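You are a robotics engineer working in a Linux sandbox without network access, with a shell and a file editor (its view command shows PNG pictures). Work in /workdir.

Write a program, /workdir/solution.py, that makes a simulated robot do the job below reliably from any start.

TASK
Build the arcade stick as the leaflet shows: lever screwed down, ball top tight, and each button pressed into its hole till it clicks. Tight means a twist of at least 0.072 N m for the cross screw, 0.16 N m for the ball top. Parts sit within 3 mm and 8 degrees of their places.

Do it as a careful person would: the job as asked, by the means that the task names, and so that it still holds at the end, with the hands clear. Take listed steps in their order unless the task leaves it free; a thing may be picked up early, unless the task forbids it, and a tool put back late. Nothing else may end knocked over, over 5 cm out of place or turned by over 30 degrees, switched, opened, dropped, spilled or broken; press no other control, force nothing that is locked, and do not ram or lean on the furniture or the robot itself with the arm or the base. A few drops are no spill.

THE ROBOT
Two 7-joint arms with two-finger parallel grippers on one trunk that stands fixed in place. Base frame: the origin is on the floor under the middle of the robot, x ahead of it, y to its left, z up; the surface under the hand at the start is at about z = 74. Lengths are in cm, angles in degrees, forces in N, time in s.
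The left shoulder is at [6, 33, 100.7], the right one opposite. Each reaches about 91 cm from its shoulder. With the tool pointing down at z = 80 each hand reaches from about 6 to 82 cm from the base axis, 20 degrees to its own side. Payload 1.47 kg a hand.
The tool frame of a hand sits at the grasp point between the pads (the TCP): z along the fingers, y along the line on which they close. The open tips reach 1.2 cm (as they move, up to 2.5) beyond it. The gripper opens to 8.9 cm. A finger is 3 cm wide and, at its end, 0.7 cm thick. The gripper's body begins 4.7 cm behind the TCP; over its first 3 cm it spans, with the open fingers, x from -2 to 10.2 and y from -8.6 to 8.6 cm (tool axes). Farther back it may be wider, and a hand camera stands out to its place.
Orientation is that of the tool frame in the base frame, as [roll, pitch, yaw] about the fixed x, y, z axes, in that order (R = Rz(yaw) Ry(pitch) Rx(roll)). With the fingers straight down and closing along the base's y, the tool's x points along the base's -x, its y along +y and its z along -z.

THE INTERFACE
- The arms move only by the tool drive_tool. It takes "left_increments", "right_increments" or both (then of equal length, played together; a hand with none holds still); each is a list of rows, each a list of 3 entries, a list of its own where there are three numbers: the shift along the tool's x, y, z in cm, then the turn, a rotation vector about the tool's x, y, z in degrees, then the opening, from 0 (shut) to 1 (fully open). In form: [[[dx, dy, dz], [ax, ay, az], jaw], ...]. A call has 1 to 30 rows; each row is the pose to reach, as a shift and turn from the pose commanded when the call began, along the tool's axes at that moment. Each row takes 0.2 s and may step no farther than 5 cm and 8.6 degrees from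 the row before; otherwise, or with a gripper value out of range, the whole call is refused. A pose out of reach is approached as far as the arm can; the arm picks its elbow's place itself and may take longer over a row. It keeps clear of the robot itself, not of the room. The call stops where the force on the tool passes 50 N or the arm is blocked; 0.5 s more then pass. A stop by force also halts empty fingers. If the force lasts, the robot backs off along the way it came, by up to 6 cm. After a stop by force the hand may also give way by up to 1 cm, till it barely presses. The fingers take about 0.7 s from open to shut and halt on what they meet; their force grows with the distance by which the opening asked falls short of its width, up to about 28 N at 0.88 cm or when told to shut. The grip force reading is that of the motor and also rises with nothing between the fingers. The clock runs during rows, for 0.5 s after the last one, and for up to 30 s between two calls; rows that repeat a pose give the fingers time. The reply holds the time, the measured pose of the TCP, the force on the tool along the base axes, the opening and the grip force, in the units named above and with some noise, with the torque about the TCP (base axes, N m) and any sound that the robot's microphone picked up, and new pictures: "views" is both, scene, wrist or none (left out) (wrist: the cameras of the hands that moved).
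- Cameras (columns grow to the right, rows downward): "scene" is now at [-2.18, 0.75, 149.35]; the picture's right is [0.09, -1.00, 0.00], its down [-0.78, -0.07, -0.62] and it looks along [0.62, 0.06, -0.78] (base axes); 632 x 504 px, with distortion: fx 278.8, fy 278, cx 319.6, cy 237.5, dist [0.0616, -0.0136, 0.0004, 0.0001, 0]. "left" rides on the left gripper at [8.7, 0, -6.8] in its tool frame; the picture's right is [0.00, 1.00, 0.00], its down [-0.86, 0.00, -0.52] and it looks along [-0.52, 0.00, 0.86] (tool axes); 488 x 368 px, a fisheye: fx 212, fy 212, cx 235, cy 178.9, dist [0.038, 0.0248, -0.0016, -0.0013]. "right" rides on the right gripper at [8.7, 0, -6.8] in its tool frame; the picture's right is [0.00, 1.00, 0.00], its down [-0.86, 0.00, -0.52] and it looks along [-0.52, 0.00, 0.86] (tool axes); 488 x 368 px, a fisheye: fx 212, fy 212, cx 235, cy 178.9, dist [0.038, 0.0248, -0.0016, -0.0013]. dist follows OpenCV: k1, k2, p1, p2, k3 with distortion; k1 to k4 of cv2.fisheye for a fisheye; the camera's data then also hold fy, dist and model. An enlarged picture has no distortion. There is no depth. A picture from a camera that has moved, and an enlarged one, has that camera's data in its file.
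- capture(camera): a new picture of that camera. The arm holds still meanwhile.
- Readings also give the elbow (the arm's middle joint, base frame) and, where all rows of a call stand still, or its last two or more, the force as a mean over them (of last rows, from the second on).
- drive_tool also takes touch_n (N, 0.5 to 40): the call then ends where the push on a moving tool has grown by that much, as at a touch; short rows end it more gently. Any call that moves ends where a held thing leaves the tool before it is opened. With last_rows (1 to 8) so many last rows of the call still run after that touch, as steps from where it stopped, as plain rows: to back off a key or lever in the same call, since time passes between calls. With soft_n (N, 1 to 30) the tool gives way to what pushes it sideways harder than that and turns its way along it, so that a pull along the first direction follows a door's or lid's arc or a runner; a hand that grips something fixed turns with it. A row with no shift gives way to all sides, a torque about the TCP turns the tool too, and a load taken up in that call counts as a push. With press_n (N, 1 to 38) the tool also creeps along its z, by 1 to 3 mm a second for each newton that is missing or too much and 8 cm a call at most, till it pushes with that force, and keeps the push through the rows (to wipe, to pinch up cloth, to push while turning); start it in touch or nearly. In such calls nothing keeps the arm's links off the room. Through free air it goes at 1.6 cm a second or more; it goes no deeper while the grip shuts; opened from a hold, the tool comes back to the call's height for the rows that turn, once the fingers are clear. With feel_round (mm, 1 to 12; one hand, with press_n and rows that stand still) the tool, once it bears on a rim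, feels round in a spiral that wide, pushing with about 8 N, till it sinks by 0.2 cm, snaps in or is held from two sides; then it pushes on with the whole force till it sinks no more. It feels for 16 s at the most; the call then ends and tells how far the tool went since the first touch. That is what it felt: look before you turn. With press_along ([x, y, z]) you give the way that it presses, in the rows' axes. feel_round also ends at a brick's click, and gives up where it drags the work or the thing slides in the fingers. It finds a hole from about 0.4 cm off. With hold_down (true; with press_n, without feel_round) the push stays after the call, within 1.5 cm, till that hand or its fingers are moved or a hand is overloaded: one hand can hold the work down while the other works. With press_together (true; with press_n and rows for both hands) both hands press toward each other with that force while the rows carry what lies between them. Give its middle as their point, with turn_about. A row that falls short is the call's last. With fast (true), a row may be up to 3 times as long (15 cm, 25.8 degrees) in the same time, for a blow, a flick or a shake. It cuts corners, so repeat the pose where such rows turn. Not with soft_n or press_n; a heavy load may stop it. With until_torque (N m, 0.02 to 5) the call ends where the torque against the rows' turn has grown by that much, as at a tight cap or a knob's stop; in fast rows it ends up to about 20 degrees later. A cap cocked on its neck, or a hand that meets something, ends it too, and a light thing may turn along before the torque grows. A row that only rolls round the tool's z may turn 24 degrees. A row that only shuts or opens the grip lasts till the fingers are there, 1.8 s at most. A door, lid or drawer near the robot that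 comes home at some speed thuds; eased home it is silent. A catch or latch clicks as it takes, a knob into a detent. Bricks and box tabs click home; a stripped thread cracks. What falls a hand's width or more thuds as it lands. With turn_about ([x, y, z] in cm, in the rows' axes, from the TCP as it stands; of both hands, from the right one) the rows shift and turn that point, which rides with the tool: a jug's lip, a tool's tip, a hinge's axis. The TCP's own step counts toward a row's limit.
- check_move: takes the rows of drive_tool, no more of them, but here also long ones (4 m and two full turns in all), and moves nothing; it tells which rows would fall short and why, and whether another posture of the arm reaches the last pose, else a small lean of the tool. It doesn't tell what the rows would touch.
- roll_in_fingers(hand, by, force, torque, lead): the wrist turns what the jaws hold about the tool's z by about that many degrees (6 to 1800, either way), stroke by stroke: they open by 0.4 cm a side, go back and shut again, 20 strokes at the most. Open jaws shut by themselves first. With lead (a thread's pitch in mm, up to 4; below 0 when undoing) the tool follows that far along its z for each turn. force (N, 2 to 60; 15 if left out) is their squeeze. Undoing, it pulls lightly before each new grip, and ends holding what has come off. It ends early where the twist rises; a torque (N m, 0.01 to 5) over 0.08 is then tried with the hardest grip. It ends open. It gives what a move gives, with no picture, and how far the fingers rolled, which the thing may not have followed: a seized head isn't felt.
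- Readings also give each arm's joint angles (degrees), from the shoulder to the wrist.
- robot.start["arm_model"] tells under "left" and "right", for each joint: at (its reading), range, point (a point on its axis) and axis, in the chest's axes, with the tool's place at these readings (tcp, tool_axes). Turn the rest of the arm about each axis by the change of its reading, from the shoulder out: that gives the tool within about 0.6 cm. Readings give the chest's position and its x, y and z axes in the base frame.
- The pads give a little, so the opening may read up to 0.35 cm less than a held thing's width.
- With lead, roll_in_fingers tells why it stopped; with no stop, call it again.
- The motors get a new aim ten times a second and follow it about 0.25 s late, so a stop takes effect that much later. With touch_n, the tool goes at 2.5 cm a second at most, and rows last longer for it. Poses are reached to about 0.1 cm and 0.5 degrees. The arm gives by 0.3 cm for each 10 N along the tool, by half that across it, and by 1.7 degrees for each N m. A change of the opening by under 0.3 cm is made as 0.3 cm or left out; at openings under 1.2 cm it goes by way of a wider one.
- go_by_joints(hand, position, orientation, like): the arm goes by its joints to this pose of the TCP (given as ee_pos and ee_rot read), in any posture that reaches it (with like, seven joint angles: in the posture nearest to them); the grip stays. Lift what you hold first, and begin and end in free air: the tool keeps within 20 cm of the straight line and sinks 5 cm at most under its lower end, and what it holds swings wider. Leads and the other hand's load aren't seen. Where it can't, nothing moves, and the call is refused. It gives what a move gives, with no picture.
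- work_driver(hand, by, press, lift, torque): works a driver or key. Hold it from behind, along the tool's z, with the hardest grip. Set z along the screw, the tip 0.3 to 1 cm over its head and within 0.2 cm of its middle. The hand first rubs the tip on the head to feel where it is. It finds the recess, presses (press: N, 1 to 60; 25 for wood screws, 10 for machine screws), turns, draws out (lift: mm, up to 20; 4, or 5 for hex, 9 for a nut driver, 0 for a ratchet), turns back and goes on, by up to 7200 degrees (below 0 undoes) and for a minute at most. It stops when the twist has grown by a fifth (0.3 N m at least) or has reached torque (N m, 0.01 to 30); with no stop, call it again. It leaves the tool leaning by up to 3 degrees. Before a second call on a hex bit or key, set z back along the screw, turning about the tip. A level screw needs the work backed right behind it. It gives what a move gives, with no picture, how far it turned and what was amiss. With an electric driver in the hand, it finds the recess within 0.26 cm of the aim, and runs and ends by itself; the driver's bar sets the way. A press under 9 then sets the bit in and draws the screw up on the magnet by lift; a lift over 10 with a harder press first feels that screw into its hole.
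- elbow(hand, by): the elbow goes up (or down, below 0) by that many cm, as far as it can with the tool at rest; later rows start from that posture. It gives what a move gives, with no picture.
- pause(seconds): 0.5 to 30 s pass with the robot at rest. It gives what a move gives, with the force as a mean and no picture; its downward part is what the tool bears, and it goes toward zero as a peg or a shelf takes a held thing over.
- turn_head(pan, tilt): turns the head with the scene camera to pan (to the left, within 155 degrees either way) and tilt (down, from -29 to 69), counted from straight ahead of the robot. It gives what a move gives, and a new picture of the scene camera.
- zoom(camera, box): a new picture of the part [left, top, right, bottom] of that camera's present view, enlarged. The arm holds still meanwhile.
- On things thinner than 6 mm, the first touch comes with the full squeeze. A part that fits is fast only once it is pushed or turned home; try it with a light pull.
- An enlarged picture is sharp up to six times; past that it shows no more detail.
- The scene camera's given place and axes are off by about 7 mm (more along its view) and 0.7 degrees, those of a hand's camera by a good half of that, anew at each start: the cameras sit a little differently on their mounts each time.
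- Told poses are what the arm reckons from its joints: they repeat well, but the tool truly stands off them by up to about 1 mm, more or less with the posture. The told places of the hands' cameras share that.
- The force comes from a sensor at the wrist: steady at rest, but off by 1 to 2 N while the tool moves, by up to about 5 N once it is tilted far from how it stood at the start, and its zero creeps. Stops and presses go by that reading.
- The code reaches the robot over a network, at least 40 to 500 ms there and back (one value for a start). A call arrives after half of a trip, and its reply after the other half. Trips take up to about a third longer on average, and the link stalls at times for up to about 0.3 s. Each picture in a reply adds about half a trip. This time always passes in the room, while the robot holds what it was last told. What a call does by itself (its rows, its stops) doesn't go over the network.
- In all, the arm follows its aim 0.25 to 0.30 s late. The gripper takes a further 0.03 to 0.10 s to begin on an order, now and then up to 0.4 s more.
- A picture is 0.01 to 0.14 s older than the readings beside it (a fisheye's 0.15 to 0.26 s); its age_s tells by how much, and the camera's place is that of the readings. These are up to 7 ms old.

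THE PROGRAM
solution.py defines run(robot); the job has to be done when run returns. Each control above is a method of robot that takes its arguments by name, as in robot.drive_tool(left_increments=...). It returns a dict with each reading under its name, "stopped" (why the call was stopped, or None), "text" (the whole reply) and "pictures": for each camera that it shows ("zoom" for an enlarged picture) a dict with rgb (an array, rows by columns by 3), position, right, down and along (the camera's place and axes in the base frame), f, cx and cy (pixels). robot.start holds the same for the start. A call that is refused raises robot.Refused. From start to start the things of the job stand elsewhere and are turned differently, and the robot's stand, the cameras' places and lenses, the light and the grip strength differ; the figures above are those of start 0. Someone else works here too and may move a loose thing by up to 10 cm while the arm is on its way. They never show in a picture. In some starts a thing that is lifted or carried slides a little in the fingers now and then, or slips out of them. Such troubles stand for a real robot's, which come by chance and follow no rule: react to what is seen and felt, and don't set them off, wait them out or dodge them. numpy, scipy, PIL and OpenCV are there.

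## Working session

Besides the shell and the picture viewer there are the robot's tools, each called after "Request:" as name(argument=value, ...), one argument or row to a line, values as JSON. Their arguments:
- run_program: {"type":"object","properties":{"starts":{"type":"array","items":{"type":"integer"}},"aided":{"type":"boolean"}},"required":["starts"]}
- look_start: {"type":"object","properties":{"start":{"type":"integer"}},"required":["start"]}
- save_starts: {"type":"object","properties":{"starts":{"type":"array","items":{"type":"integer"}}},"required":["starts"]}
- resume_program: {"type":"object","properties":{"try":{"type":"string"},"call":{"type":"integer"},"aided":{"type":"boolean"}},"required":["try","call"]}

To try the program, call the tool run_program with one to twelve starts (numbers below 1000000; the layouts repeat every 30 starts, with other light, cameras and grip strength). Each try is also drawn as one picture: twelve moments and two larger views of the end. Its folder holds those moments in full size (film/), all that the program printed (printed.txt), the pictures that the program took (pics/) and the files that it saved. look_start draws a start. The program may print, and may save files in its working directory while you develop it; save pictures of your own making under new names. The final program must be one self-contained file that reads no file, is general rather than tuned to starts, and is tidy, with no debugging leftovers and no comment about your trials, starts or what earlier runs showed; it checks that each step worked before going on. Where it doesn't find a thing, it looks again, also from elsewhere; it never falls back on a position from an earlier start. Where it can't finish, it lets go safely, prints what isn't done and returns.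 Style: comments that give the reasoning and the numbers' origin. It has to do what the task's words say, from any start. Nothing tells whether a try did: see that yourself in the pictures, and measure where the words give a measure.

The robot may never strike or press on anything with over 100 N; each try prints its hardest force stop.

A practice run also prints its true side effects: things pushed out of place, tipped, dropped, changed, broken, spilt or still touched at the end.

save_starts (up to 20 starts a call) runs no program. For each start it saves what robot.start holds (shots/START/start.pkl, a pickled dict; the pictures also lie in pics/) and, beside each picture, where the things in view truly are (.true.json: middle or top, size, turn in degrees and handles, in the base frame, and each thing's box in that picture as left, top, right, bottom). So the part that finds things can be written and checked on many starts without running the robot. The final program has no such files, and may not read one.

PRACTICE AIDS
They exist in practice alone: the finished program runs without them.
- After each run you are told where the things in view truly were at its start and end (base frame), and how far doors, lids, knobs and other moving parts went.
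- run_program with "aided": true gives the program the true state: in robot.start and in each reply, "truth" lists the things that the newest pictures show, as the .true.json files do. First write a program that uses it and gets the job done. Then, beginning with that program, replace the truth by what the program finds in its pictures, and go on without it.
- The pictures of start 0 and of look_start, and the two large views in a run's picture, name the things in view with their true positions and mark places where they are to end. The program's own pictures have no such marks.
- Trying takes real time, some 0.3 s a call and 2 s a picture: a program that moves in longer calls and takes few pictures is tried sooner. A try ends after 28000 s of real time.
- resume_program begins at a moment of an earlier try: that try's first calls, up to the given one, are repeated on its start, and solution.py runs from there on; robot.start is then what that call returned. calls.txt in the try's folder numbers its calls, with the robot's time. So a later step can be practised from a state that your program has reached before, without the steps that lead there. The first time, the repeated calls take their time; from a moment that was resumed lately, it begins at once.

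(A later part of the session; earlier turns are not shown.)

```bash
cd /workdir/dev && cat p5_bench.py
```

```text
# ---------------------------------------------------------------- what lies where

# Where each part's frame ends up, in the case's frame.
SEATS = {'lever': SQUARE_HOLE - 3.0 * UP, 'washer': SQUARE_HOLE + 0.9 * UP, 'ball': SQUARE_HOLE + 5.1 * UP,
         **{name: hole + 0.25 * UP for name, hole in zip(SCREWS, SCREW_HOLES)},
         **{name: hole - FLANGE_BOTTOM * UP for name, (hole, _) in BUTTON_HOLES.items()}}
# How far above that it may be seen once it has dropped in. Loose screws stand 0.5 high.
PLAY = {'lever': 0.25, 'washer': 0.3, 'ball': 0.3, **dict.fromkeys(SCREWS, 0.9), **dict.fromkeys(BUTTON_HOLES, 0.5)}

# Where the hands' cameras go to look the table over (y is mirrored for the right one). The second
# set sees into what the tall things hide from the first; it is added when something has gone amiss.
FIRST_SCAN = ((42, 42), (68, 42), (68, 14), (42, 14))
SECOND_SCAN = ((36, 28), (54, 54), (77, 32), (71, 3), (55, 26))
SCAN_HEIGHT = 114

LEAST_SCORE = 0.14      # of a sighting in a wide view; the grey button on the grey table gets about 0.2
LEAST_SHARE = 0.35      # of an outline in a close view; an outline in the wrong place gets under 0.3


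def least_share(name):
    """The buttons and the ball have clear outlines, but are so alike that each half fits the others."""
    return 0.55 if name in BUTTON_HOLES or name == 'ball' else LEAST_SHARE


class Held:
    """A part in a hand: its pose in the tool frame, the Grip that it was taken by, and the tilt at which it lay."""

    def __init__(self, name, grip, origin, axes, tilt):
        self.name, self.grip, self.origin, self.axes, self.tilt = name, grip, origin, axes, tilt
        self.as_taken = origin, axes

    def spheres(self):
        spheres = KINDS[self.name].spheres
        return np.c_[self.origin + spheres[:, :3] @ self.axes.T, spheres[:, 3]]

    def pose(self, hand):
        return hand.to_base(self.origin), hand.axes @ self.axes

    def tool_poses(self, origins, axes):
        """The poses of the tool that bring the part to these poses."""
        tools = axes @ self.axes.T
        return origins - tools @ self.origin, tools


class Bench:
    """What is known of the things on the table, and the looking that keeps it up to date."""

    def __init__(self, robot):
        self.robot, self.room, self.poses = robot, Room(), {}
        self.placed = []        # the parts that sit in the case, and so move with it
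        self.missed = []        # (name, place) of sightings that a close look did not bear out
        self.gripped = []       # the pose of the tool at each try to take something
        self.green_side = None  # where the green end of the driver's bar pointed when it stood in its block
        self.surveys = 0
        self.hands = self.left, self.right = [Hand(robot, name, self.room) for name in ('left', 'right')]
        for hand, partner in (self.hands, self.hands[::-1]):
            hand.camera, hand.partner = Camera(robot, hand.name, hand), partner
        self.head = Camera(robot, 'scene')

    def put(self, name, origin, axes):
        self.poses[name], self.room[name] = (origin, axes), KINDS[name].blocks(origin, axes)
        for part in self.placed if name == 'case' else ():
            self.put(part, *self.seat(part))

    def forget(self, name):
        self.poses.pop(name, None)
        self.room.pop(name, None)

    def pose(self, name):
        if name not in self.poses:
            raise Failed(f'the {name} is nowhere to be seen')
        return self.poses[name]

    def middle(self, name):
        origin, axes = self.pose(name)
        return origin + axes @ KINDS[name].middle

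    def seat(self, name):
        origin, axes = self.pose('case')
        return origin + axes @ SEATS[name], axes

    def floor(self, place):
        """The point on which a thing would lie at this place: on the table, the case, the rack or the lever's plate."""
        under = [self.room[name][0] for name in ('case', 'rack', 'block', 'lever') if name in self.room]
        return at_height(place, max([TABLE] + [block.top for block in under if block.level_distance(place) < 0]))

    def nearer_hand(self, point):
        return self.left if point[1] > 0 else self.right

    # ---- close looks

    def in_sight(self, eyes, name):
        """Which of these camera places have a free line of sight to a thing."""
        point = self.middle(name) + 0.5 * UP
        line = point + np.linspace(0.05, 1, 24)[:, None, None] * (eyes - point)
        return self.room.distance(line, skip=[name]).min(0) > 0.3

    def peer(self, hand, name, away_from=None, heights=(7, 11, 16, 22), leans=(25, 10, 40, 55),
             facings=(0, -40, 40, -80, 80, -120, 120)):
        """Takes a hand's camera to a close, free view of a thing, if asked a different one than before."""
        point = self.middle(name)
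        outward = bearing(point - hand.arm.shoulder)
        options = [(height, tool_axes(outward + facing, lean)) for height in heights for lean in leans for facing in facings]
        tools = np.array([tool for _, tool in options])
        positions = point + np.outer([height for height, _ in options], UP) - 2 * tools[:, :, 2]
        eyes, hand.opening = hand.camera.eyes(positions, tools), hand.opening if hand.held else FULL_OPEN
        good = (hand.rate(positions, tools, hand.opening) > 2) & self.in_sight(eyes, name)
        if away_from is not None:
            good &= np.linalg.norm((eyes - away_from)[:, :2], axis=1) > 6
        return any(hand.travel(positions[k], tools[k]) for k in np.flatnonzero(good)[:4])

    def sight(self, hand, name, span=1.0, focus=None):
        """Measures a thing, or its part round `focus`, from where the hand is. It may lie up to `span` off."""
        kind, (origin, axes) = KINDS[name], self.pose(name)
        solid = case_solid(self.placed) if name == 'case' else kind.solid
        view = hand.camera.look(self.middle(name) if focus is None else focus, min(kind.size, 8) + span + 0.6)
        view.floor = self.floor(origin)[2] - 0.1 if name in BUTTON_HOLES else 0
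        turnable = kind.period or name in BUTTON_HOLES and kind.nearest_rest(axes) == 85
        turns = np.arange(-4 - 2 * span, 5 + 2 * span) * 2 if turnable else (0,)
        grain = float(np.clip(kind.size / 25, 0.04, 0.12))
        _, origin, axes = search(view, solid, [(origin, turn(a * UP) @ axes) for a in turns], span, grain)
        origin, axes, share = settle([view], solid, origin, axes, np.diag([0.15, 0.15, 0.05]),
                                     [2 * UP] if turnable else [], (2.5 * grain, 1.2 * grain, 0.6 * grain))
        if share < least_share(name):
            self.missed.append((name, self.middle(name)))
            raise Failed(f'the {name} is not where it was')
        self.put(name, origin, axes)
        return view

    def circle_ball(self):
        """Looks for the ball's hole from low down, on three sides. False if it can't be told how the ball lies."""
        hand, looks = self.nearer_hand(self.middle('ball')), []
        for side in (-120, 0, 120):
            if self.peer(hand, 'ball', heights=(4, 7), leans=(-35, -20, 0), facings=side + np.array([0, -20, 20])):
                looks.append((self.sight(hand, 'ball', span=2), self.middle('ball')))
        if looks:
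            self.put('ball', self.middle('ball'), ball_axes(looks))
        return len(looks) == 3 or tilt_of(self.pose('ball')[1]) > 0

    def sight_held(self, hand):
        """Measures how a part sits in the fingers; it may have slid down, or turned between the pads."""
        held, kind = hand.held, KINDS[hand.held.name]
        origin, axes = held.pose(hand)
        along, across, down = hand.axes.T

        def look(point, radius):
            view = hand.camera.look(origin + axes @ point, radius)
            view.load = NOTHING
            return view

        def swung(tilts):
            return [(origin + (axes - turned) @ held.grip.point, turned) for turned in turn(np.outer(tilts, across)) @ axes]

        if held.name == 'driver':
            # The cross on its top tells how far it has slid, and then the bit how it leans.
            views, grain = [look(17.5 * UP, 8), look(UP, 2.4)], 0.05
            origin = driver_by_cross(views[0], origin, axes, across)
            _, origin, axes = search(views[1], driver_solid(DRIVER_CHIN, DRIVER_BIT), swung(np.arange(-4, 4.01, 0.1)),
                                     0.24, 0.03, np.array([across, UP]))
            solid, turns = driver_solid(DRIVER_CROSS, DRIVER_SIDES, DRIVER_CHIN, DRIVER_BIT), [across, 0.5 * along]
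        else:
            views, grain = [look(kind.centre, kind.size + 0.7)], float(np.clip(kind.size / 40, 0.025, 0.08))
            solid, turns = kind.solid, [] if held.name == 'ball' else [3 * across, 0.7 * along]
            _, origin, axes = search(views[0], solid, swung(range(-21, 22, 3) if turns else [0]), 16 * grain, grain,
                                     np.array([across / 8, UP]))
        origin, axes, share = settle(views, solid, origin, axes, [0.12 * along, 0.05 * across, 0.08 * down], turns,
                                     (2.5 * grain, 1.5 * grain, grain), held.grip.point)
        if share < LEAST_SHARE:
            raise Failed(f'the {held.name} does not sit in the fingers as it should')
        held.origin, held.axes = hand.to_tool(origin), hand.axes.T @ axes

    def seen_seated(self, hand, name):
        """Whether a part is seen in its seat, from where the hand is."""
        kind, (seat, axes), play = KINDS[name], self.seat(name), PLAY[name]
        view = hand.camera.look(seat + kind.middle + play / 2 * UP, kind.size + play / 2 + 0.6)
        view.floor = seat[2] if name in SCREWS else CASE_TOP - 0.1
        grain = float(np.clip(kind.size / 40, 0.025, 0.08))
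        _, origin, _ = search(view, kind.solid, [(seat + play / 2 * UP, axes)], play / 2 + 0.15, grain,
                              np.array([hand.axes[:, 1] / 5, UP]))
        origin, _, share = settle([view], kind.solid, origin, axes, np.diag([0.05, 0.05, 0.15]), [], (2 * grain, grain))
        least = 0.55 if name in SCREWS else least_share(name)       # a screw that leans in its hole still gets 0.4
        return share > least and level_gap(origin, seat) < 0.3 and origin[2] - seat[2] < play

    def confirm(self, hand, name, looked_at=True):
        """Checks that a part sits in its seat, if need be from a second side. If so it now belongs to the case."""
        self.put(name, *self.seat(name))
        seated = looked_at and self.seen_seated(hand, name)
        if not seated and self.peer(hand, name, hand.camera.eyes(hand.position, hand.axes), leans=(0, 10, 25, 40)):
            with contextlib.suppress(Failed):       # the last hole to be filled leaves little to see of the case
                self.sight(hand, 'case', focus=self.seat('lever')[0] + 8 * self.pose('case')[1][:, 0] + 3 * UP)
            seated = self.seen_seated(hand, name)
        if seated:
            self.placed.append(name)
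        else:
            self.forget(name)
        return seated

    def likely_poses(self, name, place):
        """The ways in which a part may lie at a place. A button may also stand, or be cocked, in a hole there."""
        kind, floor = KINDS[name], self.floor(place)
        poses = [kind.resting(floor, yaw, tilt) for tilt in ((0,) if name == 'ball' else kind.rests)
                 for yaw in (range(0, 360, 6) if tilt % 180 or name == 'lever' else (0,))]
        if name == 'ball' and level_gap(place, self.seat(name)[0]) < 1.5:
            return [(self.seat(name)[0] + height * UP, np.eye(3)) for height in (0, 0.3, 0.6, 0.9)]
        if name == 'washer':
            poses.append((at_height(place, WASHER_TOP), np.eye(3)))
        for other in BUTTON_HOLES if name in BUTTON_HOLES else ():
            mouth = at_height(self.seat(other)[0], CASE_TOP)
            if other not in self.placed and level_gap(mouth, place) < 2.5:
                poses += [(mouth - depth * axes[:, 2], axes) for depth in (0.4, 1.0, 1.7, 2.3)
                          for axes in [np.eye(3)] + [tipped(yaw, 12) for yaw in range(0, 360, 45)]]
        return poses

    def inspect(self, name, place, span=1.2):
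        """Looks from two sides for a part within `span` of a place, however it may lie. Returns whether it is there."""
        self.forget(name)
        kind, hand, poses, views = KINDS[name], self.nearer_hand(place), self.likely_poses(name, place), []
        floor = self.floor(place)[2]
        self.put(name, *poses[0])
        while len(views) < 2 and self.peer(hand, name, views[0].eye if views else None):
            views.append(hand.camera.look(poses[0][0] + poses[0][1] @ kind.centre, kind.size + span))
            views[-1].floor = floor - 0.1
        self.forget(name)
        if not views:
            return False

        def merit(matches):     # at a wrong height, the views disagree about the place
            return np.mean([score for score, _, _ in matches]) - 0.15 * min(level_gap(matches[0][1], matches[-1][1]), 1)

        best = max(zip(*(screw_matches(view, poses) if name in SCREWS else trials(view, kind.solid, poses, span, 0.08)
                         for view in views)), key=merit)
        score, origin, axes = max(best, key=lambda match: match[0])
        if name in SCREWS:
            origin, axes, _ = settle(views, SCREW, origin, axes, np.diag([0.08, 0.08, 0.04]), [3 * UP], (0.1, 0.06, 0.03))
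            there = score > 0.76        # a screw matches by 0.9, the edges of other things by 0.7 at most
        else:
            cocked = name in BUTTON_HOLES and origin[2] < floor - 0.2
            turns = 5 * LEVEL if cocked else [3 * UP] if kind.period or kind.nearest_rest(axes) == 85 else []
            origin, axes, _ = settle(views, kind.solid, origin, axes, np.diag([0.2, 0.2, 0.3 if cocked else 0.05]),
                                     turns, (0.3, 0.15, 0.08), kind.middle)
            # Each posture of the arm has its own small error, so each view is judged by itself.
            alone = [settle([view], kind.solid, search(view, kind.solid, [(origin, axes)], 0.3, 0.05)[1], axes,
                            0.08 * np.eye(3), [], (0.12, 0.06)) for view in views]
            there = all(share > least_share(name) for _, _, share in alone)
        # It must not be a neighbour that was taken for it.
        if there and self.room.distance(origin + axes @ kind.middle + 0.1 * UP, skip=['case', 'rack', 'lever']) > 0.1:
            self.put(name, origin, axes)
        return name in self.poses

    # ---- looking the whole table over

    def scan(self, places):
        """Wide views from above, by hand."""
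        views = {hand: [] for hand in self.hands}
        for hand in self.hands:
            hand.opening = hand.opening if hand.held else FULL_OPEN
            for x, y in places:
                eye = np.array([x, y * hand.arm.side, SCAN_HEIGHT])
                tool = tool_axes(bearing(eye - hand.arm.shoulder), 15)
                if hand.travel(eye - tool @ hand.camera.mount[0], tool):
                    views[hand].append(hand.camera.look(at_height(eye, TABLE), 20))
        return views

    def find(self, name, views, skip=()):
        """Takes the best sighting of a thing. Each time that a close look missed it there halves a place's score."""
        found = [(score / 2 ** sum(name == other and level_gap(origin, place) < 1.5 for other, place in self.missed), origin, axes)
                 for score, origin, axes in sightings(views, KINDS[name], self.room.blocks(skip)) if score > LEAST_SCORE]
        if found:
            self.put(name, *max(found, key=lambda item: item[0])[1:])

    def survey(self):
        """Finds anew all that is neither in the case nor in a hand."""
        if not self.surveys:
            # Till the tall things are found, all is taken to be as high as the driver, and the leaflet behind.
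            self.room['unknown'] = [Block((50, 0), 97, 60, 160), Block((100, 0), 101, 40, 160)]
        for hand in self.hands:
            hand.rest()
        overviews = [self.head.look(np.array(point), radius)
                     for point, radius in (((60.0, 30, 85), 38), ((60.0, -30, 85), 38), ((88.0, 3, 86), 45))]
        by_hand = self.scan(FIRST_SCAN + SECOND_SCAN if self.surveys else FIRST_SCAN)
        views = sum(by_hand.values(), [])
        in_hand = [hand.held.name for hand in self.hands if hand.held]
        # The red button and the ball are alike in colour and size, and what is lost may have fallen over.
        doubtful = ['red', 'ball'] + [name for name in KINDS if self.surveys and name not in self.poses]
        doubtful += [name for name, _ in self.missed] + [name for name, (_, axes) in self.poses.items() if tilt_of(axes) > 30]
        for name in KINDS:
            if name not in self.placed:
                self.forget(name)
        self.room.pop('unknown', None)
        self.find('case', views, skip=self.placed)
        if not self.surveys:        # the hands' cameras may still be off by 1.5 cm at that distance
            self.room['leaflet'] = [LeafletBlock(*find_leaflet(overviews[2], views), 1.5)]
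        if 'driver' not in in_hand:
            self.find('driver', overviews[:2], skip=list(self.room))
            # The head camera may be 3 cm off.
            self.room['driver'] = [Block(self.middle('driver'), DRIVER_TIP + DRIVER_LENGTH, radius=6)]
        for hand in self.hands:
            if not hand.camera.error.any():
                self.put('case', *calibrate(hand, *self.pose('case'), by_hand[hand]))
        if not self.surveys:
            self.room['leaflet'] = [LeafletBlock(*find_leaflet(overviews[2], views), 0.4)]
        self.surveys += 1
        if 'driver' not in in_hand:
            self.find_driver(views)
        self.find_parts(views, in_hand, doubtful)
        if self.surveys == 1 and any(name not in self.poses for name in KINDS):
            self.find_parts(views + sum(self.scan(SECOND_SCAN).values(), []), in_hand, doubtful)

    def find_driver(self, views):
        """Measures the driver from close by. Its top is square, so the block and the bar have to tell how it is turned."""
        hand = self.nearer_hand(self.middle('driver'))
        if not self.peer(hand, 'driver'):
            raise Failed('the driver cannot be looked at')
        self.sight(hand, 'driver', span=4)
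        origin, axes = self.pose('driver')
        views = [view for view in views if view.shows(view.project(origin))]

        def block_score(turned):
            return sum(search(view, KINDS['block'].solid, [(at_height(origin, TABLE), turned)], 0.5, 0.1)[0] for view in views)

        def bar_score(turned):      # if no red end shows, it is taken the way that suits the arm
            reds = [view.colours(view.project(origin + DRIVER_RED_END @ turned.T)[None], tints(view))[..., 1] > 0.6 for view in views]
            return np.sum(reds), turned[:, 1] @ (origin - hand.arm.shoulder)

        axes = max((axes, turn(90 * UP) @ axes), key=block_score)
        axes = max((axes, turn(180 * UP) @ axes), key=bar_score)
        self.put('driver', origin, axes)
        self.put('block', at_height(origin, TABLE), axes)
        self.green_side = axes[:, 1]

    def find_parts(self, views, in_hand, doubtful):
        missing = [name for name in KINDS if name not in (*self.poses, *in_hand)]
        # Large things come first, since each thing that is found is ruled out for the rest.
        for name in missing:
            if name not in SCREWS:
                self.find(name, views, skip=['rack'] if name == 'washer' else [])
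        if 'rack' in self.poses and 'washer' in self.poses and 'washer' not in self.placed:
            origin, axes = self.poses['rack']
            if (self.middle('washer') - origin) @ axes[:, 0] > 0:
                self.put('rack', origin, turn(180 * UP) @ axes)
        if 'ball' in missing:
            self.forget('ball')     # it may have taken the red button's place
        for name in missing:
            if KINDS[name].rests and (name in doubtful or name not in self.poses):
                self.hunt(name, views)

    def hunt(self, name, views):
        """Looks closely at the places where a part may be, the likeliest first, till it is found."""
        self.forget(name)
        kind, seat = KINDS[name], self.seat(name)[0]
        left_at = [hand.left_at[name] for hand in self.hands if name in hand.left_at]
        if name != 'ball' and any(level_gap(place, seat) < 2.5 for place in left_at):
            if self.confirm(self.nearer_hand(seat), name, looked_at=False):
                return
        others = self.room.blocks(['rack'] if name == 'washer' else [])
        upright = [] if name in SCREWS else [origin for score, origin, _ in sightings(views, kind, others) if score > LEAST_SCORE]
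        on_case = [place for place in specks(views, kind, self.room.blocks(['case']), CASE_TOP, left_at)
                   if self.floor(place)[2] > TABLE] if left_at else []
        on_table, tried = specks(views, kind, others, TABLE, left_at), []
        for places, most, span in ((upright, 2, 1.2), (on_table, 5, 1.2), (left_at, 2, 3.0), (on_case, 4, 1.5)):
            last = len(tried) + most
            for place in places:
                if len(tried) < last and (places is left_at or all(level_gap(place, other) > 1.3 for other in tried)):
                    tried.append(place)
                    if self.inspect(name, place, span):
                        return
```

```bash
cd /workdir/dev && cat p6_handling.py
```

```text
# ---------------------------------------------------------------- taking, carrying and setting down

class Grip:
    """A way to take a part: its `point` comes to lie at `hold` in the tool frame.

    The fingers come down from `rise` above, `opening` apart, and should then read `width`. The tool
    may have any of `facings` (counted from the part's x, each at its cost) and of `leans`. For a `low`
    part the fingertips have to stand on what it lies on.
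    """

    def __init__(self, point, hold, opening, width, facings, leans=(0,), rise=4.0, costs=0.0, low=False):
        self.point, self.hold = np.array(point, float), np.array(hold, float)
        self.opening, self.width, self.facings, self.leans = opening, width, facings, leans
        self.rise, self.costs, self.low = rise, costs, low

    def poses(self, origin, axes, lean):
        tools = np.array([tool_axes(bearing(axes[:, 1]) - 90 + facing, lean) for facing in self.facings])
        return origin + axes @ self.point - tools @ self.hold, tools


ALL_ROUND = range(0, 360, 15)
FAR_LEANS = (0, 15, 30, 45, 60)     # each 15 degrees add about 5 cm of reach
# Round parts are held near the pads' lowest corner, so that a leaning hand still brings them far down.
RIM_HOLD = (-0.6, 0, 1.7)
# A screw is held by its head in that very corner, where its shank can swing clear of the pads.
HEAD_HOLD = (-1.12, 0, 2.09)


def button_grip(name, leans):
    flange = 2 * BUTTON_HOLES[name][1] + 0.3
    return Grip(2.62 * UP, RIM_HOLD, flange + 1.3, flange, ALL_ROUND, leans)


# The grips by which things can be put into their places (the red end of the driver's bar would hide its bit) ...
FITTING_GRIPS = {
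    'lever': Grip(2.35 * UP, tip_reach(PLATE_WIDTH) * UP, 5.8, PLATE_WIDTH, (90, 270), rise=6.5),
    'driver': Grip(19.6 * UP, (0, 0, 0), 6.2, DRIVER_SIDE, (90, 270), rise=8.5, costs=np.array([0, 3])),
    'washer': Grip(-0.1 * UP, RIM_HOLD, 5.0, 3.7, ALL_ROUND, (0, 10, 20, 30)),
    'ball': Grip((0, 0, 0), 1.5 * UP, 5.0, 3.36, ALL_ROUND, rise=4.5),
    **{name: Grip(0.15 * UP, HEAD_HOLD, 2.2, 0.88, (0,), low=True) for name in SCREWS},
    **{name: button_grip(name, (0, 10, 20, 30, 40)) for name in BUTTON_HOLES}}
# ... and the freer ones by which they can be fetched to where those are possible.
ASKEW = np.arange(-45, 46, 15)
MOVING_GRIPS = {
    'lever': Grip(5.6 * UP, (-0.4, 0, 1.8), 2.6, 0.9, ALL_ROUND, FAR_LEANS),
    'washer': FITTING_GRIPS['washer'],
    'ball': Grip((0, 0, 0), (-0.2, 0, 1.9), 5.0, 3.36, ALL_ROUND, FAR_LEANS, rise=4.5),
    **{name: Grip(0.15 * UP, HEAD_HOLD, 2.4, 0.88, np.r_[ASKEW, ASKEW + 180], FAR_LEANS,
                  costs=np.tile(np.abs(ASKEW) / 30, 2), low=True) for name in SCREWS},
    **{name: button_grip(name, FAR_LEANS) for name in BUTTON_HOLES}}
# A button that has rolled up against something can only be taken by its ends.
END_TO_END = Grip(BUTTON_HEIGHT / 2 * UP, (-0.8, 0, 1.7), 4.4, BUTTON_HEIGHT, (90, 270), (-20, *FAR_LEANS))


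def turning_grip(name, tilt):
    """A grip across the plane in which a part is tilted, so that leaning the hand turns the part up."""
    if name == 'ball':
        point, width = 0, FITTING_GRIPS[name].width
    elif name in SCREWS:
        point, width = -1.2, 0.47       # by the shank
    elif tilt == 180:
        point, width = 0.85, 2 * BUTTON_HOLES[name][1] - 0.05     # by the body, above the flange
    else:
        point, width = 2.62, FITTING_GRIPS[name].width
    # Beyond these leans the camera or the wrist comes down on the table.
    return Grip(point * UP, (0, 0, 2.2 if name in SCREWS else 1.9), width + 1.6, width, (0, 180), range(-40, 61, 5))


def grip_for(bench, name, grips):
    """The grip from this table, unless the part lies so that it needs another."""
    grip, (origin, axes) = grips[name], bench.pose(name)
    tilt = KINDS[name].nearest_rest(axes)
    if name != 'ball' and tilt not in (0, 80):
        return turning_grip(name, tilt)
    height = (origin + axes @ grip.point - bench.floor(origin))[2]
    if (name == 'washer' or name in BUTTON_HOLES) and height < 0.9:
        return Grip(grip.point, (tip_reach(grip.width) - height) * UP, grip.opening, grip.width, ALL_ROUND, low=True)
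    return grip


def merits(hand, positions, tools, width, rise, load=NOTHING, skip=()):
    """How good each of these working poses is, with the way down to it; minus infinity if it can't be had."""
    # The fingertips may be meant to touch down, so the pose itself is judged 0.45 higher.
    clear = np.minimum(hand.rate(positions + 0.45 * UP, tools, width, skip=skip),
                       hand.rate(positions + rise * UP, tools, width, load, skip) - 0.5)
    away = (positions - hand.arm.shoulder)[:, :2]
    outward = (unit(away) * unit(tools[:, :2, 0])).sum(1)
    stretch = np.maximum(np.linalg.norm(away, axis=1) - 55, 0)
    # Leaning outward by over 20 degrees takes the wrist through its straight posture, where it may flip.
    flip = np.maximum((unit(away) * tools[:, :2, 2]).sum(1) - 0.35, 0)
    flat = np.maximum(tools[:, 2, 2] + 0.7, 0)      # beyond 45 degrees the wrist comes low
    return np.where(clear > 0.3, np.minimum(clear, 1.5) + 0.3 * outward - 0.02 * stretch - 3 * flip - 5 * flat, -np.inf)


class Targets:
    """Poses at any of which a part may be let go, coming down from `rise` above; each may have a bonus."""

    def __init__(self, origins, axes, rise, bonus=0.0):
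        self.origins, self.axes, self.rise, self.bonus = np.broadcast_to(origins, (len(axes), 3)), axes, rise, bonus

    def merits(self, hand, held):
        return self.bonus + merits(hand, *held.tool_poses(self.origins, self.axes), held.grip.opening, self.rise,
                                   held.spheres(), [held.name])

    def approach(self, hand):
        """Carries the held part over the best of the poses, and returns that."""
        merit = self.merits(hand, hand.held)
        for k in np.argsort(-merit)[:12]:
            if merit[k] > -np.inf and hand.travel(*hand.held.tool_poses(self.origins[k] + self.rise * UP, self.axes[k])):
                return self.origins[k], self.axes[k]
        raise Failed(f'the {hand.held.name} cannot be carried to its place')


def best_way(bench, name, grip, targets):
    """The grip with the hand, lean and facing by which a part is best taken to a target; None if there is none."""
    origin, axes = bench.pose(name)
    best, way = -np.inf, None
    for hand in bench.hands:
        for lean in grip.leans:
            positions, tools = grip.poses(origin, axes, lean)
            taking = merits(hand, positions, tools, grip.opening, grip.rise, skip=[name]) - grip.costs - abs(lean) / 40
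            for place, tool in bench.gripped:       # if the part is still here, that way has not worked
                taking -= (level_gap(place, origin) < 3) * np.exp(-np.linalg.norm(turn_of(tool.T @ tools), axis=1) / 30)
            # From opposite sides a tilted part is turned in opposite ways; otherwise all facings carry alike.
            for k in np.argsort(-taking)[:2 if len(taking) == 2 else 1]:
                if taking[k] > -np.inf:
                    held = Held(name, grip, (origin - positions[k]) @ tools[k], tools[k].T @ axes, 0)
                    merit = taking[k] + targets.merits(hand, held).max()
                    if merit > best:
                        best, way = merit, (grip, hand, lean, k)
    return way


def close_on(bench, name, grip, hand, lean, k):
    """Looks at a thing once more, comes down round it and shuts the fingers on it."""
    def pose(rise):
        positions, tools = grip.poses(*bench.pose(name), lean)
        return positions[k] + rise * UP, tools[k]

    bench.gripped.append(pose(0))
    from_above = bench.in_sight(hand.camera.eyes(*pose(grip.rise))[None], name)[0]
    if not from_above and bench.peer(hand, name):
        bench.sight(hand, name)
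    hand.opening = grip.opening
    hand.go(*pose(grip.rise))
    if from_above:
        bench.sight(hand, name, focus=pose(-2)[0] if name == 'case' else None)
    hand.move(*pose(grip.rise - 0.5))
    # Heights are known to 0.1, so for a low part the fingers go on till they touch.
    position, tool = pose(-0.15 if grip.low else 0)
    hand.lower(position, tool, slowly=0.5 if grip.low else 0.1, touch_n=3 if grip.low else 5)
    if hand.position[2] - position[2] > 0.45:
        raise Failed(f'the fingers met something on the way down to the {name}')
    if abs(hand.set_opening(0) - grip.width) > 0.33:
        hand.set_opening(grip.opening)
        raise Failed(f'the fingers did not get hold of the {name}')


def take(bench, name, grip, hand, lean, k):
    close_on(bench, name, grip, hand, lean, k)
    origin, axes = bench.pose(name)
    tilt = KINDS[name].nearest_rest(axes)
    if grip.low:        # the fingertips stand on what it lies on, at whatever height the arm reckons that
        origin = origin + (hand.position - grip.poses(origin, axes, lean)[0][k]) * UP
    if name in BUTTON_HOLES and tilt == 0:      # the pads set a cocked button straight
        straight = tipped(bearing(axes[:, 1]) - 90, 0)
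        origin, axes = origin + (axes - straight) @ grip.point, straight
    origin, axes = hand.to_tool(origin), hand.axes.T @ axes
    origin[1] -= (origin + axes @ grip.point)[1]        # the fingers have centred it
    hand.held = Held(name, grip, origin, axes, tilt)
    bench.forget(name)
    if hand.shift(grip.rise * UP, step=0.5, touch_n=15) or abs(hand.width - grip.width) > 0.4:
        let_go(hand, grip.rise)
        raise Failed(f'the {name} did not come up with the hand')
    return hand


def let_go(hand, rise):
    """Opens just enough to free the part, and goes straight up."""
    hand.part_with()
    hand.set_opening(hand.width + 0.9)
    hand.shift(rise * UP, step=1.0)


def resting_places(bench, name, user, tilt, drop=0.0):
    """Targets for a part at this tilt, `drop` above free spots of the table where the hand `user` can take it upright."""
    kind = KINDS[name]
    spots = np.array([(x, y, TABLE + drop) for x in range(36, 67, 3) for y in range(-36, 37, 3)], float)
    # The taller a thing is, the more room the hand needs beside it.
    free = np.min([block.level_distance(spots) - 0.3 * (block.top - TABLE) for block in bench.room.blocks([name])], 0)
    reach = np.linalg.norm((spots - user.arm.shoulder)[:, :2], axis=1)
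    bonus = np.where((free > kind.size + 1) & (reach > 33) & (reach < 62), np.minimum(free - kind.size, 7) / 3, -np.inf)
    bonus -= 0.02 * np.abs(reach - 50)
    origins, axes, bonuses = [], [], []
    for _ in range(8):
        spot, outward = spots[bonus.argmax()], bearing(spots[bonus.argmax()] - user.arm.shoulder)
        # A screw is taken facing its head, and the wrist can't face the shoulder.
        for yaw in range(-120, 121, 30) if name in SCREWS else range(0, 360, 30):
            for column, value in zip((origins, axes, bonuses), (*kind.resting(spot, outward + yaw, tilt), bonus.max())):
                column.append(value)
        bonus[np.linalg.norm(spots - spot, axis=1) < 8] = -np.inf
    return Targets(np.array(origins), np.array(axes), 4.0, np.array(bonuses))


def set_down(bench, hand, targets):
    held = hand.held
    origin, axes = targets.approach(hand)
    position, tool = held.tool_poses(origin - 0.3 * UP, axes)
    hand.lower(position, tool, slowly=1.6 if held.name in SCREWS else 1.0, touch_n=3)
    if hand.position[2] - position[2] > 1.7:
        hand.shift(targets.rise * UP)
        raise Failed(f'the spot for the {held.name} is not free')
    let_go(hand, held.grip.rise)
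    bench.put(held.name, origin, axes)


def carry_over(bench, name, grip, targets):
    """Takes a part to one of these resting places. False if there is no way."""
    way = best_way(bench, name, grip, targets)
    if way:
        set_down(bench, take(bench, name, *way), targets)
        if name != 'ball' and tilt_of(bench.pose(name)[1]) > 30:     # on its side it may have rolled
            bench.inspect(name, bench.middle(name), span=2.0)
    return way is not None


def shunt(bench, name, user):
    """Moves a part, as it lies, to a free spot within the upright reach of the hand `user`."""
    tilt = KINDS[name].nearest_rest(bench.pose(name)[1])
    grips, targets = [grip_for(bench, name, MOVING_GRIPS)], resting_places(bench, name, user, tilt)
    if name in BUTTON_HOLES and tilt == 85:
        grips.append(END_TO_END)
    if not any(carry_over(bench, name, grip, targets) for grip in grips):
        raise Failed(f'neither hand can get at the {name}')


def turn_over(bench, name, user, goal):
    """Sets a part down at the tilt `goal`, which may differ from its own by 100 degrees. False if there is no way."""
    origin, axes = bench.pose(name)
    tilt = KINDS[name].nearest_rest(axes)
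    # Held by its shank, a screw is too thin to be set right down by a leaning hand.
    targets = resting_places(bench, name, user, goal, drop=1.2 if name in SCREWS else 0)
    # Standing on an end, it can be tipped in any direction.
    for yaw in bearing(origin - user.arm.shoulder) + np.array([0, 40, -40, 80, -80]) if tilt % 180 == 0 else [bearing(axes[:, 2])]:
        bench.put(name, origin, tipped(yaw, tilt_of(axes)))
        if carry_over(bench, name, turning_grip(name, tilt), targets):
            return True
    return False


def fetch(bench, name, targets):
    """Takes a part by its fitting grip, first turning it up or moving it if need be. Returns the hand."""
    user, needed = bench.nearer_hand(targets.origins[0]), next(iter(KINDS[name].rests), 0)
    for _ in range(7):
        if name != 'ball' or bench.circle_ball():
            tilt = KINDS[name].nearest_rest(bench.pose(name)[1])
            if tilt == needed:
                way = best_way(bench, name, grip_for(bench, name, FITTING_GRIPS), targets)
                if way:
                    return take(bench, name, *way)
            elif turn_over(bench, name, user, needed if tilt - needed <= 100 else 85):
                continue
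        if name not in MOVING_GRIPS:
            break
        shunt(bench, name, user)
    raise Failed(f'the {name} cannot be taken so that it reaches its place')


# ---------------------------------------------------------------- putting one thing into another

class WouldNotGoIn(Failed):
    """A part met something at every try."""


class Mating:
    """How a part goes in: its leading point `tip` is taken `depth` past the mouth, and is in from `enough` on.

    The mouth is looked at with the tip `up` above it and `back` from the camera, clear of the line of sight.
    The way down ends at a push of `force`. A part that sits firmly in the fingers can then `feel` its way in.
    """

    def __init__(self, tip, depth, enough, up, back, yaws=ALL_ROUND, force=4, feel=False):
        self.tip, self.depth, self.enough, self.force = tip * UP, depth, enough, force
        self.up, self.back, self.yaws, self.feel = up, back, yaws, feel

    def targets(self, mouth, axes):
        return Targets(mouth - self.depth * UP - self.tip, turn(np.outer(self.yaws, UP)) @ axes, self.depth + 2.5)


# Where to try after a miss, along and across the fingers: the cameras are least sure along them.
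NUDGES = 0.1 * np.array([(0, 0), (0, 0), (1, 0), (-1, 0), (0, 0.8), (0, -0.8), (2, 0), (-2, 0),
                         (1, 1), (-1, -1), (1, -1), (-1, 1)])


def line_up(bench, hand, mating, mouth, aim):
    """Looks at the held part and at the mouth. Returns the tool's pose that puts the tip into the mouth."""
    held, (point, axes) = hand.held, mouth()
    _, target = mating.targets(point, axes).approach(hand)
    yaw = target @ axes.T
    bench.sight_held(hand)
    position, tool = held.tool_poses(point - mating.tip, target)
    if not hand.travel(position + mating.up * UP - mating.back * heading(bearing(tool[:, 0])), tool):
        hand.go(position + 2.5 * UP, tool)
    point, axes = aim()
    return held.tool_poses(point - mating.tip, yaw @ axes)


def insert(bench, hand, mating, mouth, aim):
    """Lowers the held part into place. mouth() gives the mouth's pose as it is known, aim() after a new look."""
    for nudge in NUDGES:
        position, tool = line_up(bench, hand, mating, mouth, aim)
        position = position + nudge @ [heading(bearing(tool[:, 0]) + a) for a in (0, 90)]
        hand.move(position + max(hand.position[2] - position[2], 0.6) * UP, tool)
        hand.move(position + 0.45 * UP, tool, step=0.7)
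        hand.lower(position - mating.depth * UP, tool, slowly=mating.depth + 0.33, touch_n=mating.force)
        for _ in range(2 * mating.feel):        # twice, for the washer has a shoulder to pass on the shaft
            if -0.5 < position[2] - hand.position[2] <= mating.enough:
                hand.hold(press_n=5, feel_round=4, press_along=(-UP @ hand.axes).tolist())
        if position[2] - hand.position[2] > mating.depth + 0.2:     # the fingers have come down on something
            hand.move(at_height(hand.position, position[2] - mating.depth), step=0.5)
        if position[2] - hand.position[2] > mating.enough:
            return
        hand.move(at_height(hand.position, position[2] + 2.5))
    raise WouldNotGoIn(f'the {hand.held.name} would not go in')
```

```bash
cd /workdir/dev && cat p7_steps.py
```

```text
# ---------------------------------------------------------------- bringing the case within reach

# The driver stands on the left, and with it in its hand the left arm reaches 66 from its shoulder.
# Pressing a button takes an upright hand, which reaches 72. A little is kept in hand on both.
DRIVING_REACH, PRESSING_REACH = 64.5, 69.5
DRIVER_BERTH = 14       # the hand, turning the ball, sweeps 12 round the lever

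# The case is pinched between a side of the square hole and the wall next to it, 1.6 deep.
PINCHES = ([Grip((-8, y, 0), (tip_reach(FULL_OPEN) - 1.6) * UP, FULL_OPEN, 7.26, (0, 180), (0, 8)) for y in (-5.37, 5.37)]
           + [Grip((-12.12, 0, 0), (tip_reach(6.4) - 1.6) * UP, 6.4, 4.76, (90, 270), (0, 8))])


def reach_to_spare(bench, origins, axes):
    """By how much all the work on the case would lie within reach, for each of these places of it."""
    def gaps(points, place):
        return np.linalg.norm((origins[:, None] + np.array(points) @ axes.T - place)[..., :2], axis=2)

    holes = [hole for hole, _ in BUTTON_HOLES.values()]
    nearer = np.minimum(*(gaps(holes, hand.arm.shoulder) for hand in bench.hands))
    return np.min([DRIVING_REACH - gaps(SCREW_HOLES, bench.left.arm.shoulder).max(1), PRESSING_REACH - nearer.max(1),
                   gaps([SQUARE_HOLE], bench.middle('block'))[:, 0] - DRIVER_BERTH], 0)


def best_pinch(bench, shift, skip):
    """The grip, hand, lean and facing by which the case is best slid by `shift`; None if there is none."""
    best, way = -np.inf, None
    for grip in PINCHES:
        for hand in bench.hands:
            for lean in grip.leans:
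                positions, tools = grip.poses(*bench.pose('case'), lean)
                merit = np.min([merits(hand, positions + share * shift, tools, grip.opening, grip.rise, skip=['case', *skip])
                                for share in np.linspace(0, 1, 4)], 0) - lean / 8 + 0.1 * grip.width
                if merit.max() > best:
                    best, way = merit.max(), (grip, hand, lean, merit.argmax())
    return way


def plan_slide(bench):
    """The least slide that brings the case within reach, and the loose parts that lie in its way."""
    origin, axes = bench.pose('case')
    rim = rectangle(origin, CASE_LENGTH, CASE_WIDTH, axes, 14)[:, 0]
    rim = np.vstack([rim, origin + (np.array([(1, 1), (1, -1), (-1, 1), (-1, -1)]) * [CASE_LENGTH / 2, CASE_WIDTH / 2]) @ axes[:, :2].T])
    shifts = np.array([(x, y, 0) for x in range(-30, 7) for y in range(-20, 21)], float)
    shifts = shifts[(reach_to_spare(bench, origin + shifts, axes) > 1.5) & (shifts[:, 0] + rim[:, 0].min() > 30)]
    swept = rim + np.linspace(0, 1, 12)[:, None, None, None] * shifts[:, None]
    cost, in_way = np.linalg.norm(shifts, axis=1), {}
    for name, blocks in bench.room.items():
        if name != 'case':
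            gaps = np.min([block.level_distance(swept).min(2) for block in blocks], 0)
            in_way[name] = gaps.min(0) < np.minimum(2.5, gaps[0] - 0.3)
            cost = cost + np.where(in_way[name], 10 if name in MOVING_GRIPS else np.inf, 0)     # a part to move costs as much as 10 cm
    for k in np.argsort(cost)[:12]:
        names = [name for name in in_way if in_way[name][k]]
        if cost[k] < np.inf and best_pinch(bench, shifts[k], names):
            return shifts[k], names
    return None, []


def bring_case_within_reach(bench):
    for _ in range(3):
        origin, axes = bench.pose('case')
        if reach_to_spare(bench, origin[None], axes)[0] > 0:
            return
        shift, in_way = plan_slide(bench)
        if shift is None:
            return      # the margins are generous, so the work may still go where the case is
        for name in in_way:
            bench.room['path'] = [Block(origin + share * shift, TABLE, CASE_LENGTH, CASE_WIDTH, bearing(axes[:, 0]), 1.5)
                                  for share in np.linspace(0, 1, 5)]
            try:
                shunt(bench, name, bench.nearer_hand(bench.middle(name) + bench.seat(name)[0]))
            finally:
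                del bench.room['path']
        way = best_pinch(bench, shift, ())
        if way is None:
            raise Failed('the case cannot be taken hold of')
        grip, hand = way[:2]
        close_on(bench, 'case', *way)
        start = hand.position
        hand.shift(shift, step=0.7)
        origin, axes = bench.pose('case')
        bench.put('case', origin + (hand.position - start) * [1, 1, 0], axes)
        hand.set_opening(grip.opening)
        hand.shift(8 * UP * (level_gap(hand.position, hand.arm.shoulder) < 66) + 4 * UP)
        # The pinch is off the middle, so the case may have turned in it on the way.
        bench.sight(hand, 'case', span=4, focus=bench.seat('lever')[0] + 3 * UP)


# ---------------------------------------------------------------- the leaflet's steps

def on_case(bench, hand, point):
    """The two functions that `insert` needs for a mouth at this point of the case's frame."""
    def mouth():
        origin, axes = bench.pose('case')
        return origin + axes @ point, axes

    def aim():
        bench.sight(hand, 'case', focus=at_height(mouth()[0], CASE_TOP))
        return mouth()
    return mouth, aim


def fit_part(bench, name, mating, point):
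    """Fetches a part and lowers it into the mouth at this point of the case. Returns the hand, still shut."""
    origin, axes = bench.pose('case')
    hand = fetch(bench, name, mating.targets(origin + axes @ point, axes))
    insert(bench, hand, mating, *on_case(bench, hand, point))
    return hand


def leave_seated(bench, hand):
    """Lets a part go, and checks that it has dropped into its seat."""
    name = hand.held.name
    let_go(hand, hand.held.grip.rise)
    hand.set_opening(FULL_OPEN)
    if not bench.confirm(hand, name):
        raise Failed(f'the {name} has not dropped into its place')


def set_lever_in(bench, name):
    # The fingertips stand out 0.65 under the plate, so the lever drops by that much.
    mating = Mating(0, 2.3, 1.6, up=2.5, back=4, yaws=(0, 180), feel=True)
    leave_seated(bench, fit_part(bench, name, mating, SQUARE_HOLE))


def stand_screw_up(bench, hand):
    """Swings a screw from across the fingers to along them, by leaning its shank on a wall of the case.

    The head stays 0.7 above the case's edge and a shank's radius outside it, while the hand turns from
    a lean of 50 degrees to upright. The screw turns between the pads at about 4 N.
    """
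    if bench.peer(hand, 'case'):
        bench.sight(hand, 'case')
    walls = [(np.array([side * CASE_LENGTH / 2, along, 0]), 90 - 90 * side) for side in (-1, 1) for along in range(-6, 7, 3)]
    walls += [(np.array([along, side * CASE_WIDTH / 2, 0]), 90 * side) for side in (-1, 1) for along in range(-12, 13, 3)]

    def pose(wall, lean, out, up):
        (point, angle), (origin, axes) = wall, bench.pose('case')
        tool = tool_axes(bearing(axes[:, 0]) + angle, lean)
        return origin + axes @ (point + out * heading(angle)) + up * UP - tool @ head, tool

    head = hand.held.origin + hand.held.axes @ hand.held.grip.point
    merit = np.min([merits(hand, *map(np.array, zip(*(pose(wall, lean, 1.5, 0.7) for wall in walls))), hand.width, 3, skip=['case'])
                    for lean in (50, 25, 0)], 0)
    merit -= 0.01 * np.array([level_gap(pose(wall, 0, 0, 0)[0], hand.position) for wall in walls])
    wall = next((walls[k] for k in np.argsort(-merit)[:6] if merit[k] > -np.inf and hand.travel(*pose(walls[k], 50, 2.5, 3.5))), None)
    if wall is None:
        raise Failed('no wall of the case is free to stand the screw up on')
    held = hand.held

    def slant():
        return math.degrees(math.atan2(held.axes[0, 2], -held.axes[2, 2]))

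    for gap in (0.25, 0.12, 0):
        head, lean = held.origin + held.axes @ held.grip.point, min(50, slant() - 15)
        hand.move(*pose(wall, lean, 1.6, 2), about=head)
        hand.move(*pose(wall, lean, 1.6, 0.7))
        hand.move(*pose(wall, lean, gap + 0.15, 0.7), step=0.3)
        hand.move(*pose(wall, 0, gap, 0.7), about=head)
        hand.move(*pose(wall, 0, 1.5, 0.7))
        hand.move(*pose(wall, 0, 1.5, 3.5))
        swing = turn([0, slant() - 10, 0])
        held.origin, held.axes = head + swing @ (held.origin - head), swing @ held.axes
        bench.sight_held(hand)
        if slant() < 28:
            return
    raise Failed('the screw would not stand up in the fingers')


def set_screw_in(bench, name):
    point, (origin, axes) = SEATS[name], bench.pose('case')
    # The screw will be swung by about 75 degrees between the fingers, which the plan has to allow for.
    slanted = np.array([tipped(yaw, 75) for yaw in ALL_ROUND])
    hand = fetch(bench, name, Targets(origin + axes @ point + 0.8 * UP, slanted, 3.5))
    stand_screw_up(bench, hand)
    mouth, sight_case = on_case(bench, hand, point)

    def aim():
        hole, axes = sight_case()
        view = hand.camera.look(hole, 1.5)
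        _, hole, _ = search(view, PLATE_HOLE, [(hole, axes)], 0.25, 0.02)
        hole, _, share = settle([view], PLATE_HOLE, hole, axes, 0.1 * LEVEL, [], (0.05, 0.03))
        return (hole, axes) if share > LEAST_SHARE else mouth()

    # Let go before its tip is through the plate and well into the case, it would topple.
    insert(bench, hand, Mating(-SCREW_LENGTH, 0.75, 0.5, up=1.6, back=0.8), mouth, aim)
    leave_seated(bench, hand)


def drive_screw(bench, name):
    if name not in bench.placed:
        set_screw_in(bench, name)
    # A screw that stands loose in its hole has the top of its head 0.95 above the plate.
    mating, point = Mating(0, 0, 0, up=1.6, back=0.8, yaws=range(0, 360, 30)), SEATS[name] + 0.95 * UP
    origin, axes = bench.pose('case')
    hand = bench.left if bench.left.held else bench.right if bench.right.held else fetch(
        bench, 'driver', mating.targets(origin + axes @ point, axes))
    for nudge in 2.5 * NUDGES[1:6]:
        position, tool = line_up(bench, hand, mating, *on_case(bench, hand, point))
        position = position + nudge @ [heading(bearing(tool[:, 0]) + a) for a in (0, 90)]
        hand.move(position + 1.2 * UP, tool)
        hand.move(position + 0.7 * UP, tool)
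        # The driver's own clutch lets go at 0.3 N m or more, well over the 0.072 that are asked for.
        hand.heard = ''
        reply = hand.read(bench.robot.work_driver(hand=hand.name, by=7200, press=12, lift=4))
        hand.move(at_height(hand.position, position[2] + 2.5), tool)
        if 'twist' in str(reply['stopped']) and 'click' in hand.heard:
            return
    bench.placed.remove(name)       # the bit may have flicked it out, so it has to be looked for
    raise Failed(f'the {name} could not be driven home')


def put_driver_back(bench):
    for hand in bench.hands:
        if hand.held and hand.held.name == 'driver':
            def mouth():
                origin, axes = bench.pose('block')
                return origin + BLOCK_HEIGHT * UP, axes if axes[:, 1] @ bench.green_side > 0 else turn(180 * UP) @ axes

            def aim():
                bench.sight(hand, 'block')
                return mouth()

            depth = TABLE + BLOCK_HEIGHT - DRIVER_TIP
            insert(bench, hand, Mating(0, depth + 0.1, depth - 0.5, up=2.5, back=2.5, yaws=(0,), force=9), mouth, aim)
            pose = hand.held.pose(hand)
            let_go(hand, 7)
            bench.put('driver', *pose)


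SHAFT_TOP = SEATS['lever'] + LEVER_HEIGHT * UP


def put_washer_on(bench, name):
    # It is let go 1.6 above its seat, where leaning fingers still clear the screws' heads.
    leave_seated(bench, fit_part(bench, name, Mating(-0.2, 2.1, 1.4, up=2, back=3, feel=True), SHAFT_TOP))


def grip_ball_on_shaft(bench):
    """Shuts a hand on the ball where the thread begins, which is 0.45 inside its hole. Returns the hand."""
    origin, axes = bench.pose('ball')
    if level_gap(origin, bench.seat('ball')[0]) < 0.5:
        way = best_way(bench, 'ball', FITTING_GRIPS['ball'], Targets(origin, np.array([tipped(yaw, 0) for yaw in ALL_ROUND]), 1.0))
        if way is None:
            raise Failed('the ball top cannot be reached on the shaft')
        close_on(bench, 'ball', *way)
        return way[1]
    try:
        hand = fit_part(bench, 'ball', Mating(-BALL_FLAT, 0.7, 0.28, up=2, back=3), SHAFT_TOP)
    except WouldNotGoIn:
        # Its hole may lie askew, yet too low to be seen. A quarter turn brings it into view.
        free_hands(bench)
        turn_over(bench, 'ball', bench.nearer_hand(bench.middle('ball')), 85)
        raise
    hand.part_with()
    return hand


def screw_ball_on(bench, name):
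    hand = grip_ball_on_shaft(bench)
    bench.forget(name)
    for _ in range(4):
        # 0.16 N m are asked for; the rest covers the error of the wrist's sensor.
        reply = hand.read(bench.robot.roll_in_fingers(hand=hand.name, by=1800, force=15, torque=0.25, lead=1.0))
        if 'twist' in str(reply['stopped']):
            break
    hand.set_opening(5)
    hand.shift(4.5 * UP)
    if 'twist' not in str(reply['stopped']) or not bench.confirm(hand, name):
        raise Failed('the ball top did not screw down')


def set_button_in(bench, name):
    # Its foot is rounded off by 0.4, so from about that depth on it finds its way. It is let go with the
    # fingertips 1 above the case, over the caps of its neighbours.
    leave_seated(bench, fit_part(bench, name, Mating(0, 0.8, 0.35, up=2, back=3, force=5), BUTTON_HOLES[name][0]))


def press_button(bench, name):
    cap = bench.seat(name)[0] + BUTTON_HEIGHT * UP
    tools = np.array([tool_axes(facing) for facing in ALL_ROUND])
    positions = np.tile(cap + tip_reach(0) * UP, (len(tools), 1))
    options = [(merit - 0.02 * level_gap(hand.position, cap), hand, tool)
               for hand in bench.hands for merit, tool in zip(merits(hand, positions, tools, 0, 3), tools)]
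    merit, hand, tool = max(options, key=lambda option: option[0])
    if merit == -np.inf:
        raise Failed(f'the {name} button is out of reach')
    hand.opening, hand.heard = 0, ''
    hand.go(positions[0] + 3 * UP, tool)
    hand.lower(positions[0] - 0.5 * UP, tool, slowly=1.2, touch_n=4)
    if not -0.45 < hand.position[2] - positions[0, 2] < 0.7:
        raise Failed(f'the {name} button is not under the fingers')
    # Push fits take up to about 35 N; the arm gives 0.3 cm for 10 N, so the last steps add 4 N each.
    for force in (15, 26, 33, 38, None, None):
        if 'snap' in hand.heard or 'click' in hand.heard:
            break
        if force:
            hand.hold(6, press_n=force)
        elif hand.force[2] < 42:
            hand.shift(-0.12 * UP)
    hand.shift(3 * UP)
    if 'snap' not in hand.heard and 'click' not in hand.heard:
        raise Failed(f'the {name} button did not click')


# ---------------------------------------------------------------- the whole job

def free_hands(bench):
    """After a mishap: backs off, and puts away whatever is still held."""
    for hand in bench.hands:
        if hand.position[2] < 100:
            hand.shift(4 * UP, touch_n=10)
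        if hand.held and abs(hand.width - hand.held.grip.width) > 0.5:
            hand.part_with()
        if hand.held and hand.held.name == 'driver':
            put_driver_back(bench)
        elif hand.held:
            if hand.held.name in SCREWS:
                hand.held.origin, hand.held.axes = hand.held.as_taken       # set on its tip, it lies down by itself
            set_down(bench, hand, resting_places(bench, hand.held.name, hand, hand.held.tilt))


SEATING_STEPS = (set_lever_in, set_screw_in, put_washer_on, set_button_in)


def mishaps(bench):
    """What a step can end in. A fit that has nothing to go on raises a ValueError."""
    return Failed, ValueError, bench.robot.Refused


def persist(bench, step, *arguments):
    """Does a step. After a mishap it frees the hands, looks the table over again and starts the step anew."""
    mishap = None
    for _ in range(6):
        try:
            if mishap:
                try:
                    free_hands(bench)
                except Failed:
                    bench.survey()
                    free_hands(bench)
                if step != Bench.survey:
                    bench.survey()
            if step in SEATING_STEPS and arguments[0] in bench.placed:
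                return None     # it has fallen right into its place
            return step(bench, *arguments)
        except mishaps(bench) as failure:
            mishap = failure
            print(f'Setback: {mishap}.')
    raise mishap


def run(robot):
    bench = Bench(robot)
    steps = [('find the parts', Bench.survey), ('bring the case within reach', bring_case_within_reach),
             ('set the lever in', set_lever_in, 'lever')]
    steps += [(f'set the {name} in', set_screw_in, name) for name in SCREWS]
    steps += [(f'drive the {name}', drive_screw, name) for name in SCREWS]
    steps += [('put the driver back', put_driver_back), ('put the washer on', put_washer_on, 'washer'),
              ('screw the ball top on', screw_ball_on, 'ball')]
    for name in BUTTON_HOLES:
        steps += [(f'set the {name} button in', set_button_in, name), (f'press the {name} button home', press_button, name)]
    try:
        while steps:
            persist(bench, *steps[0][1:])
            steps.pop(0)
        print('The arcade stick is built.')
    except mishaps(bench):
        print('Not done: ' + '; '.join(step[0] for step in steps) + '.')
        try:
            free_hands(bench)
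        except mishaps(bench) as failure:
            print(f'Still in the hand: {failure}.')
    for hand in bench.hands:
        with contextlib.suppress(Failed):
            hand.rest()
```

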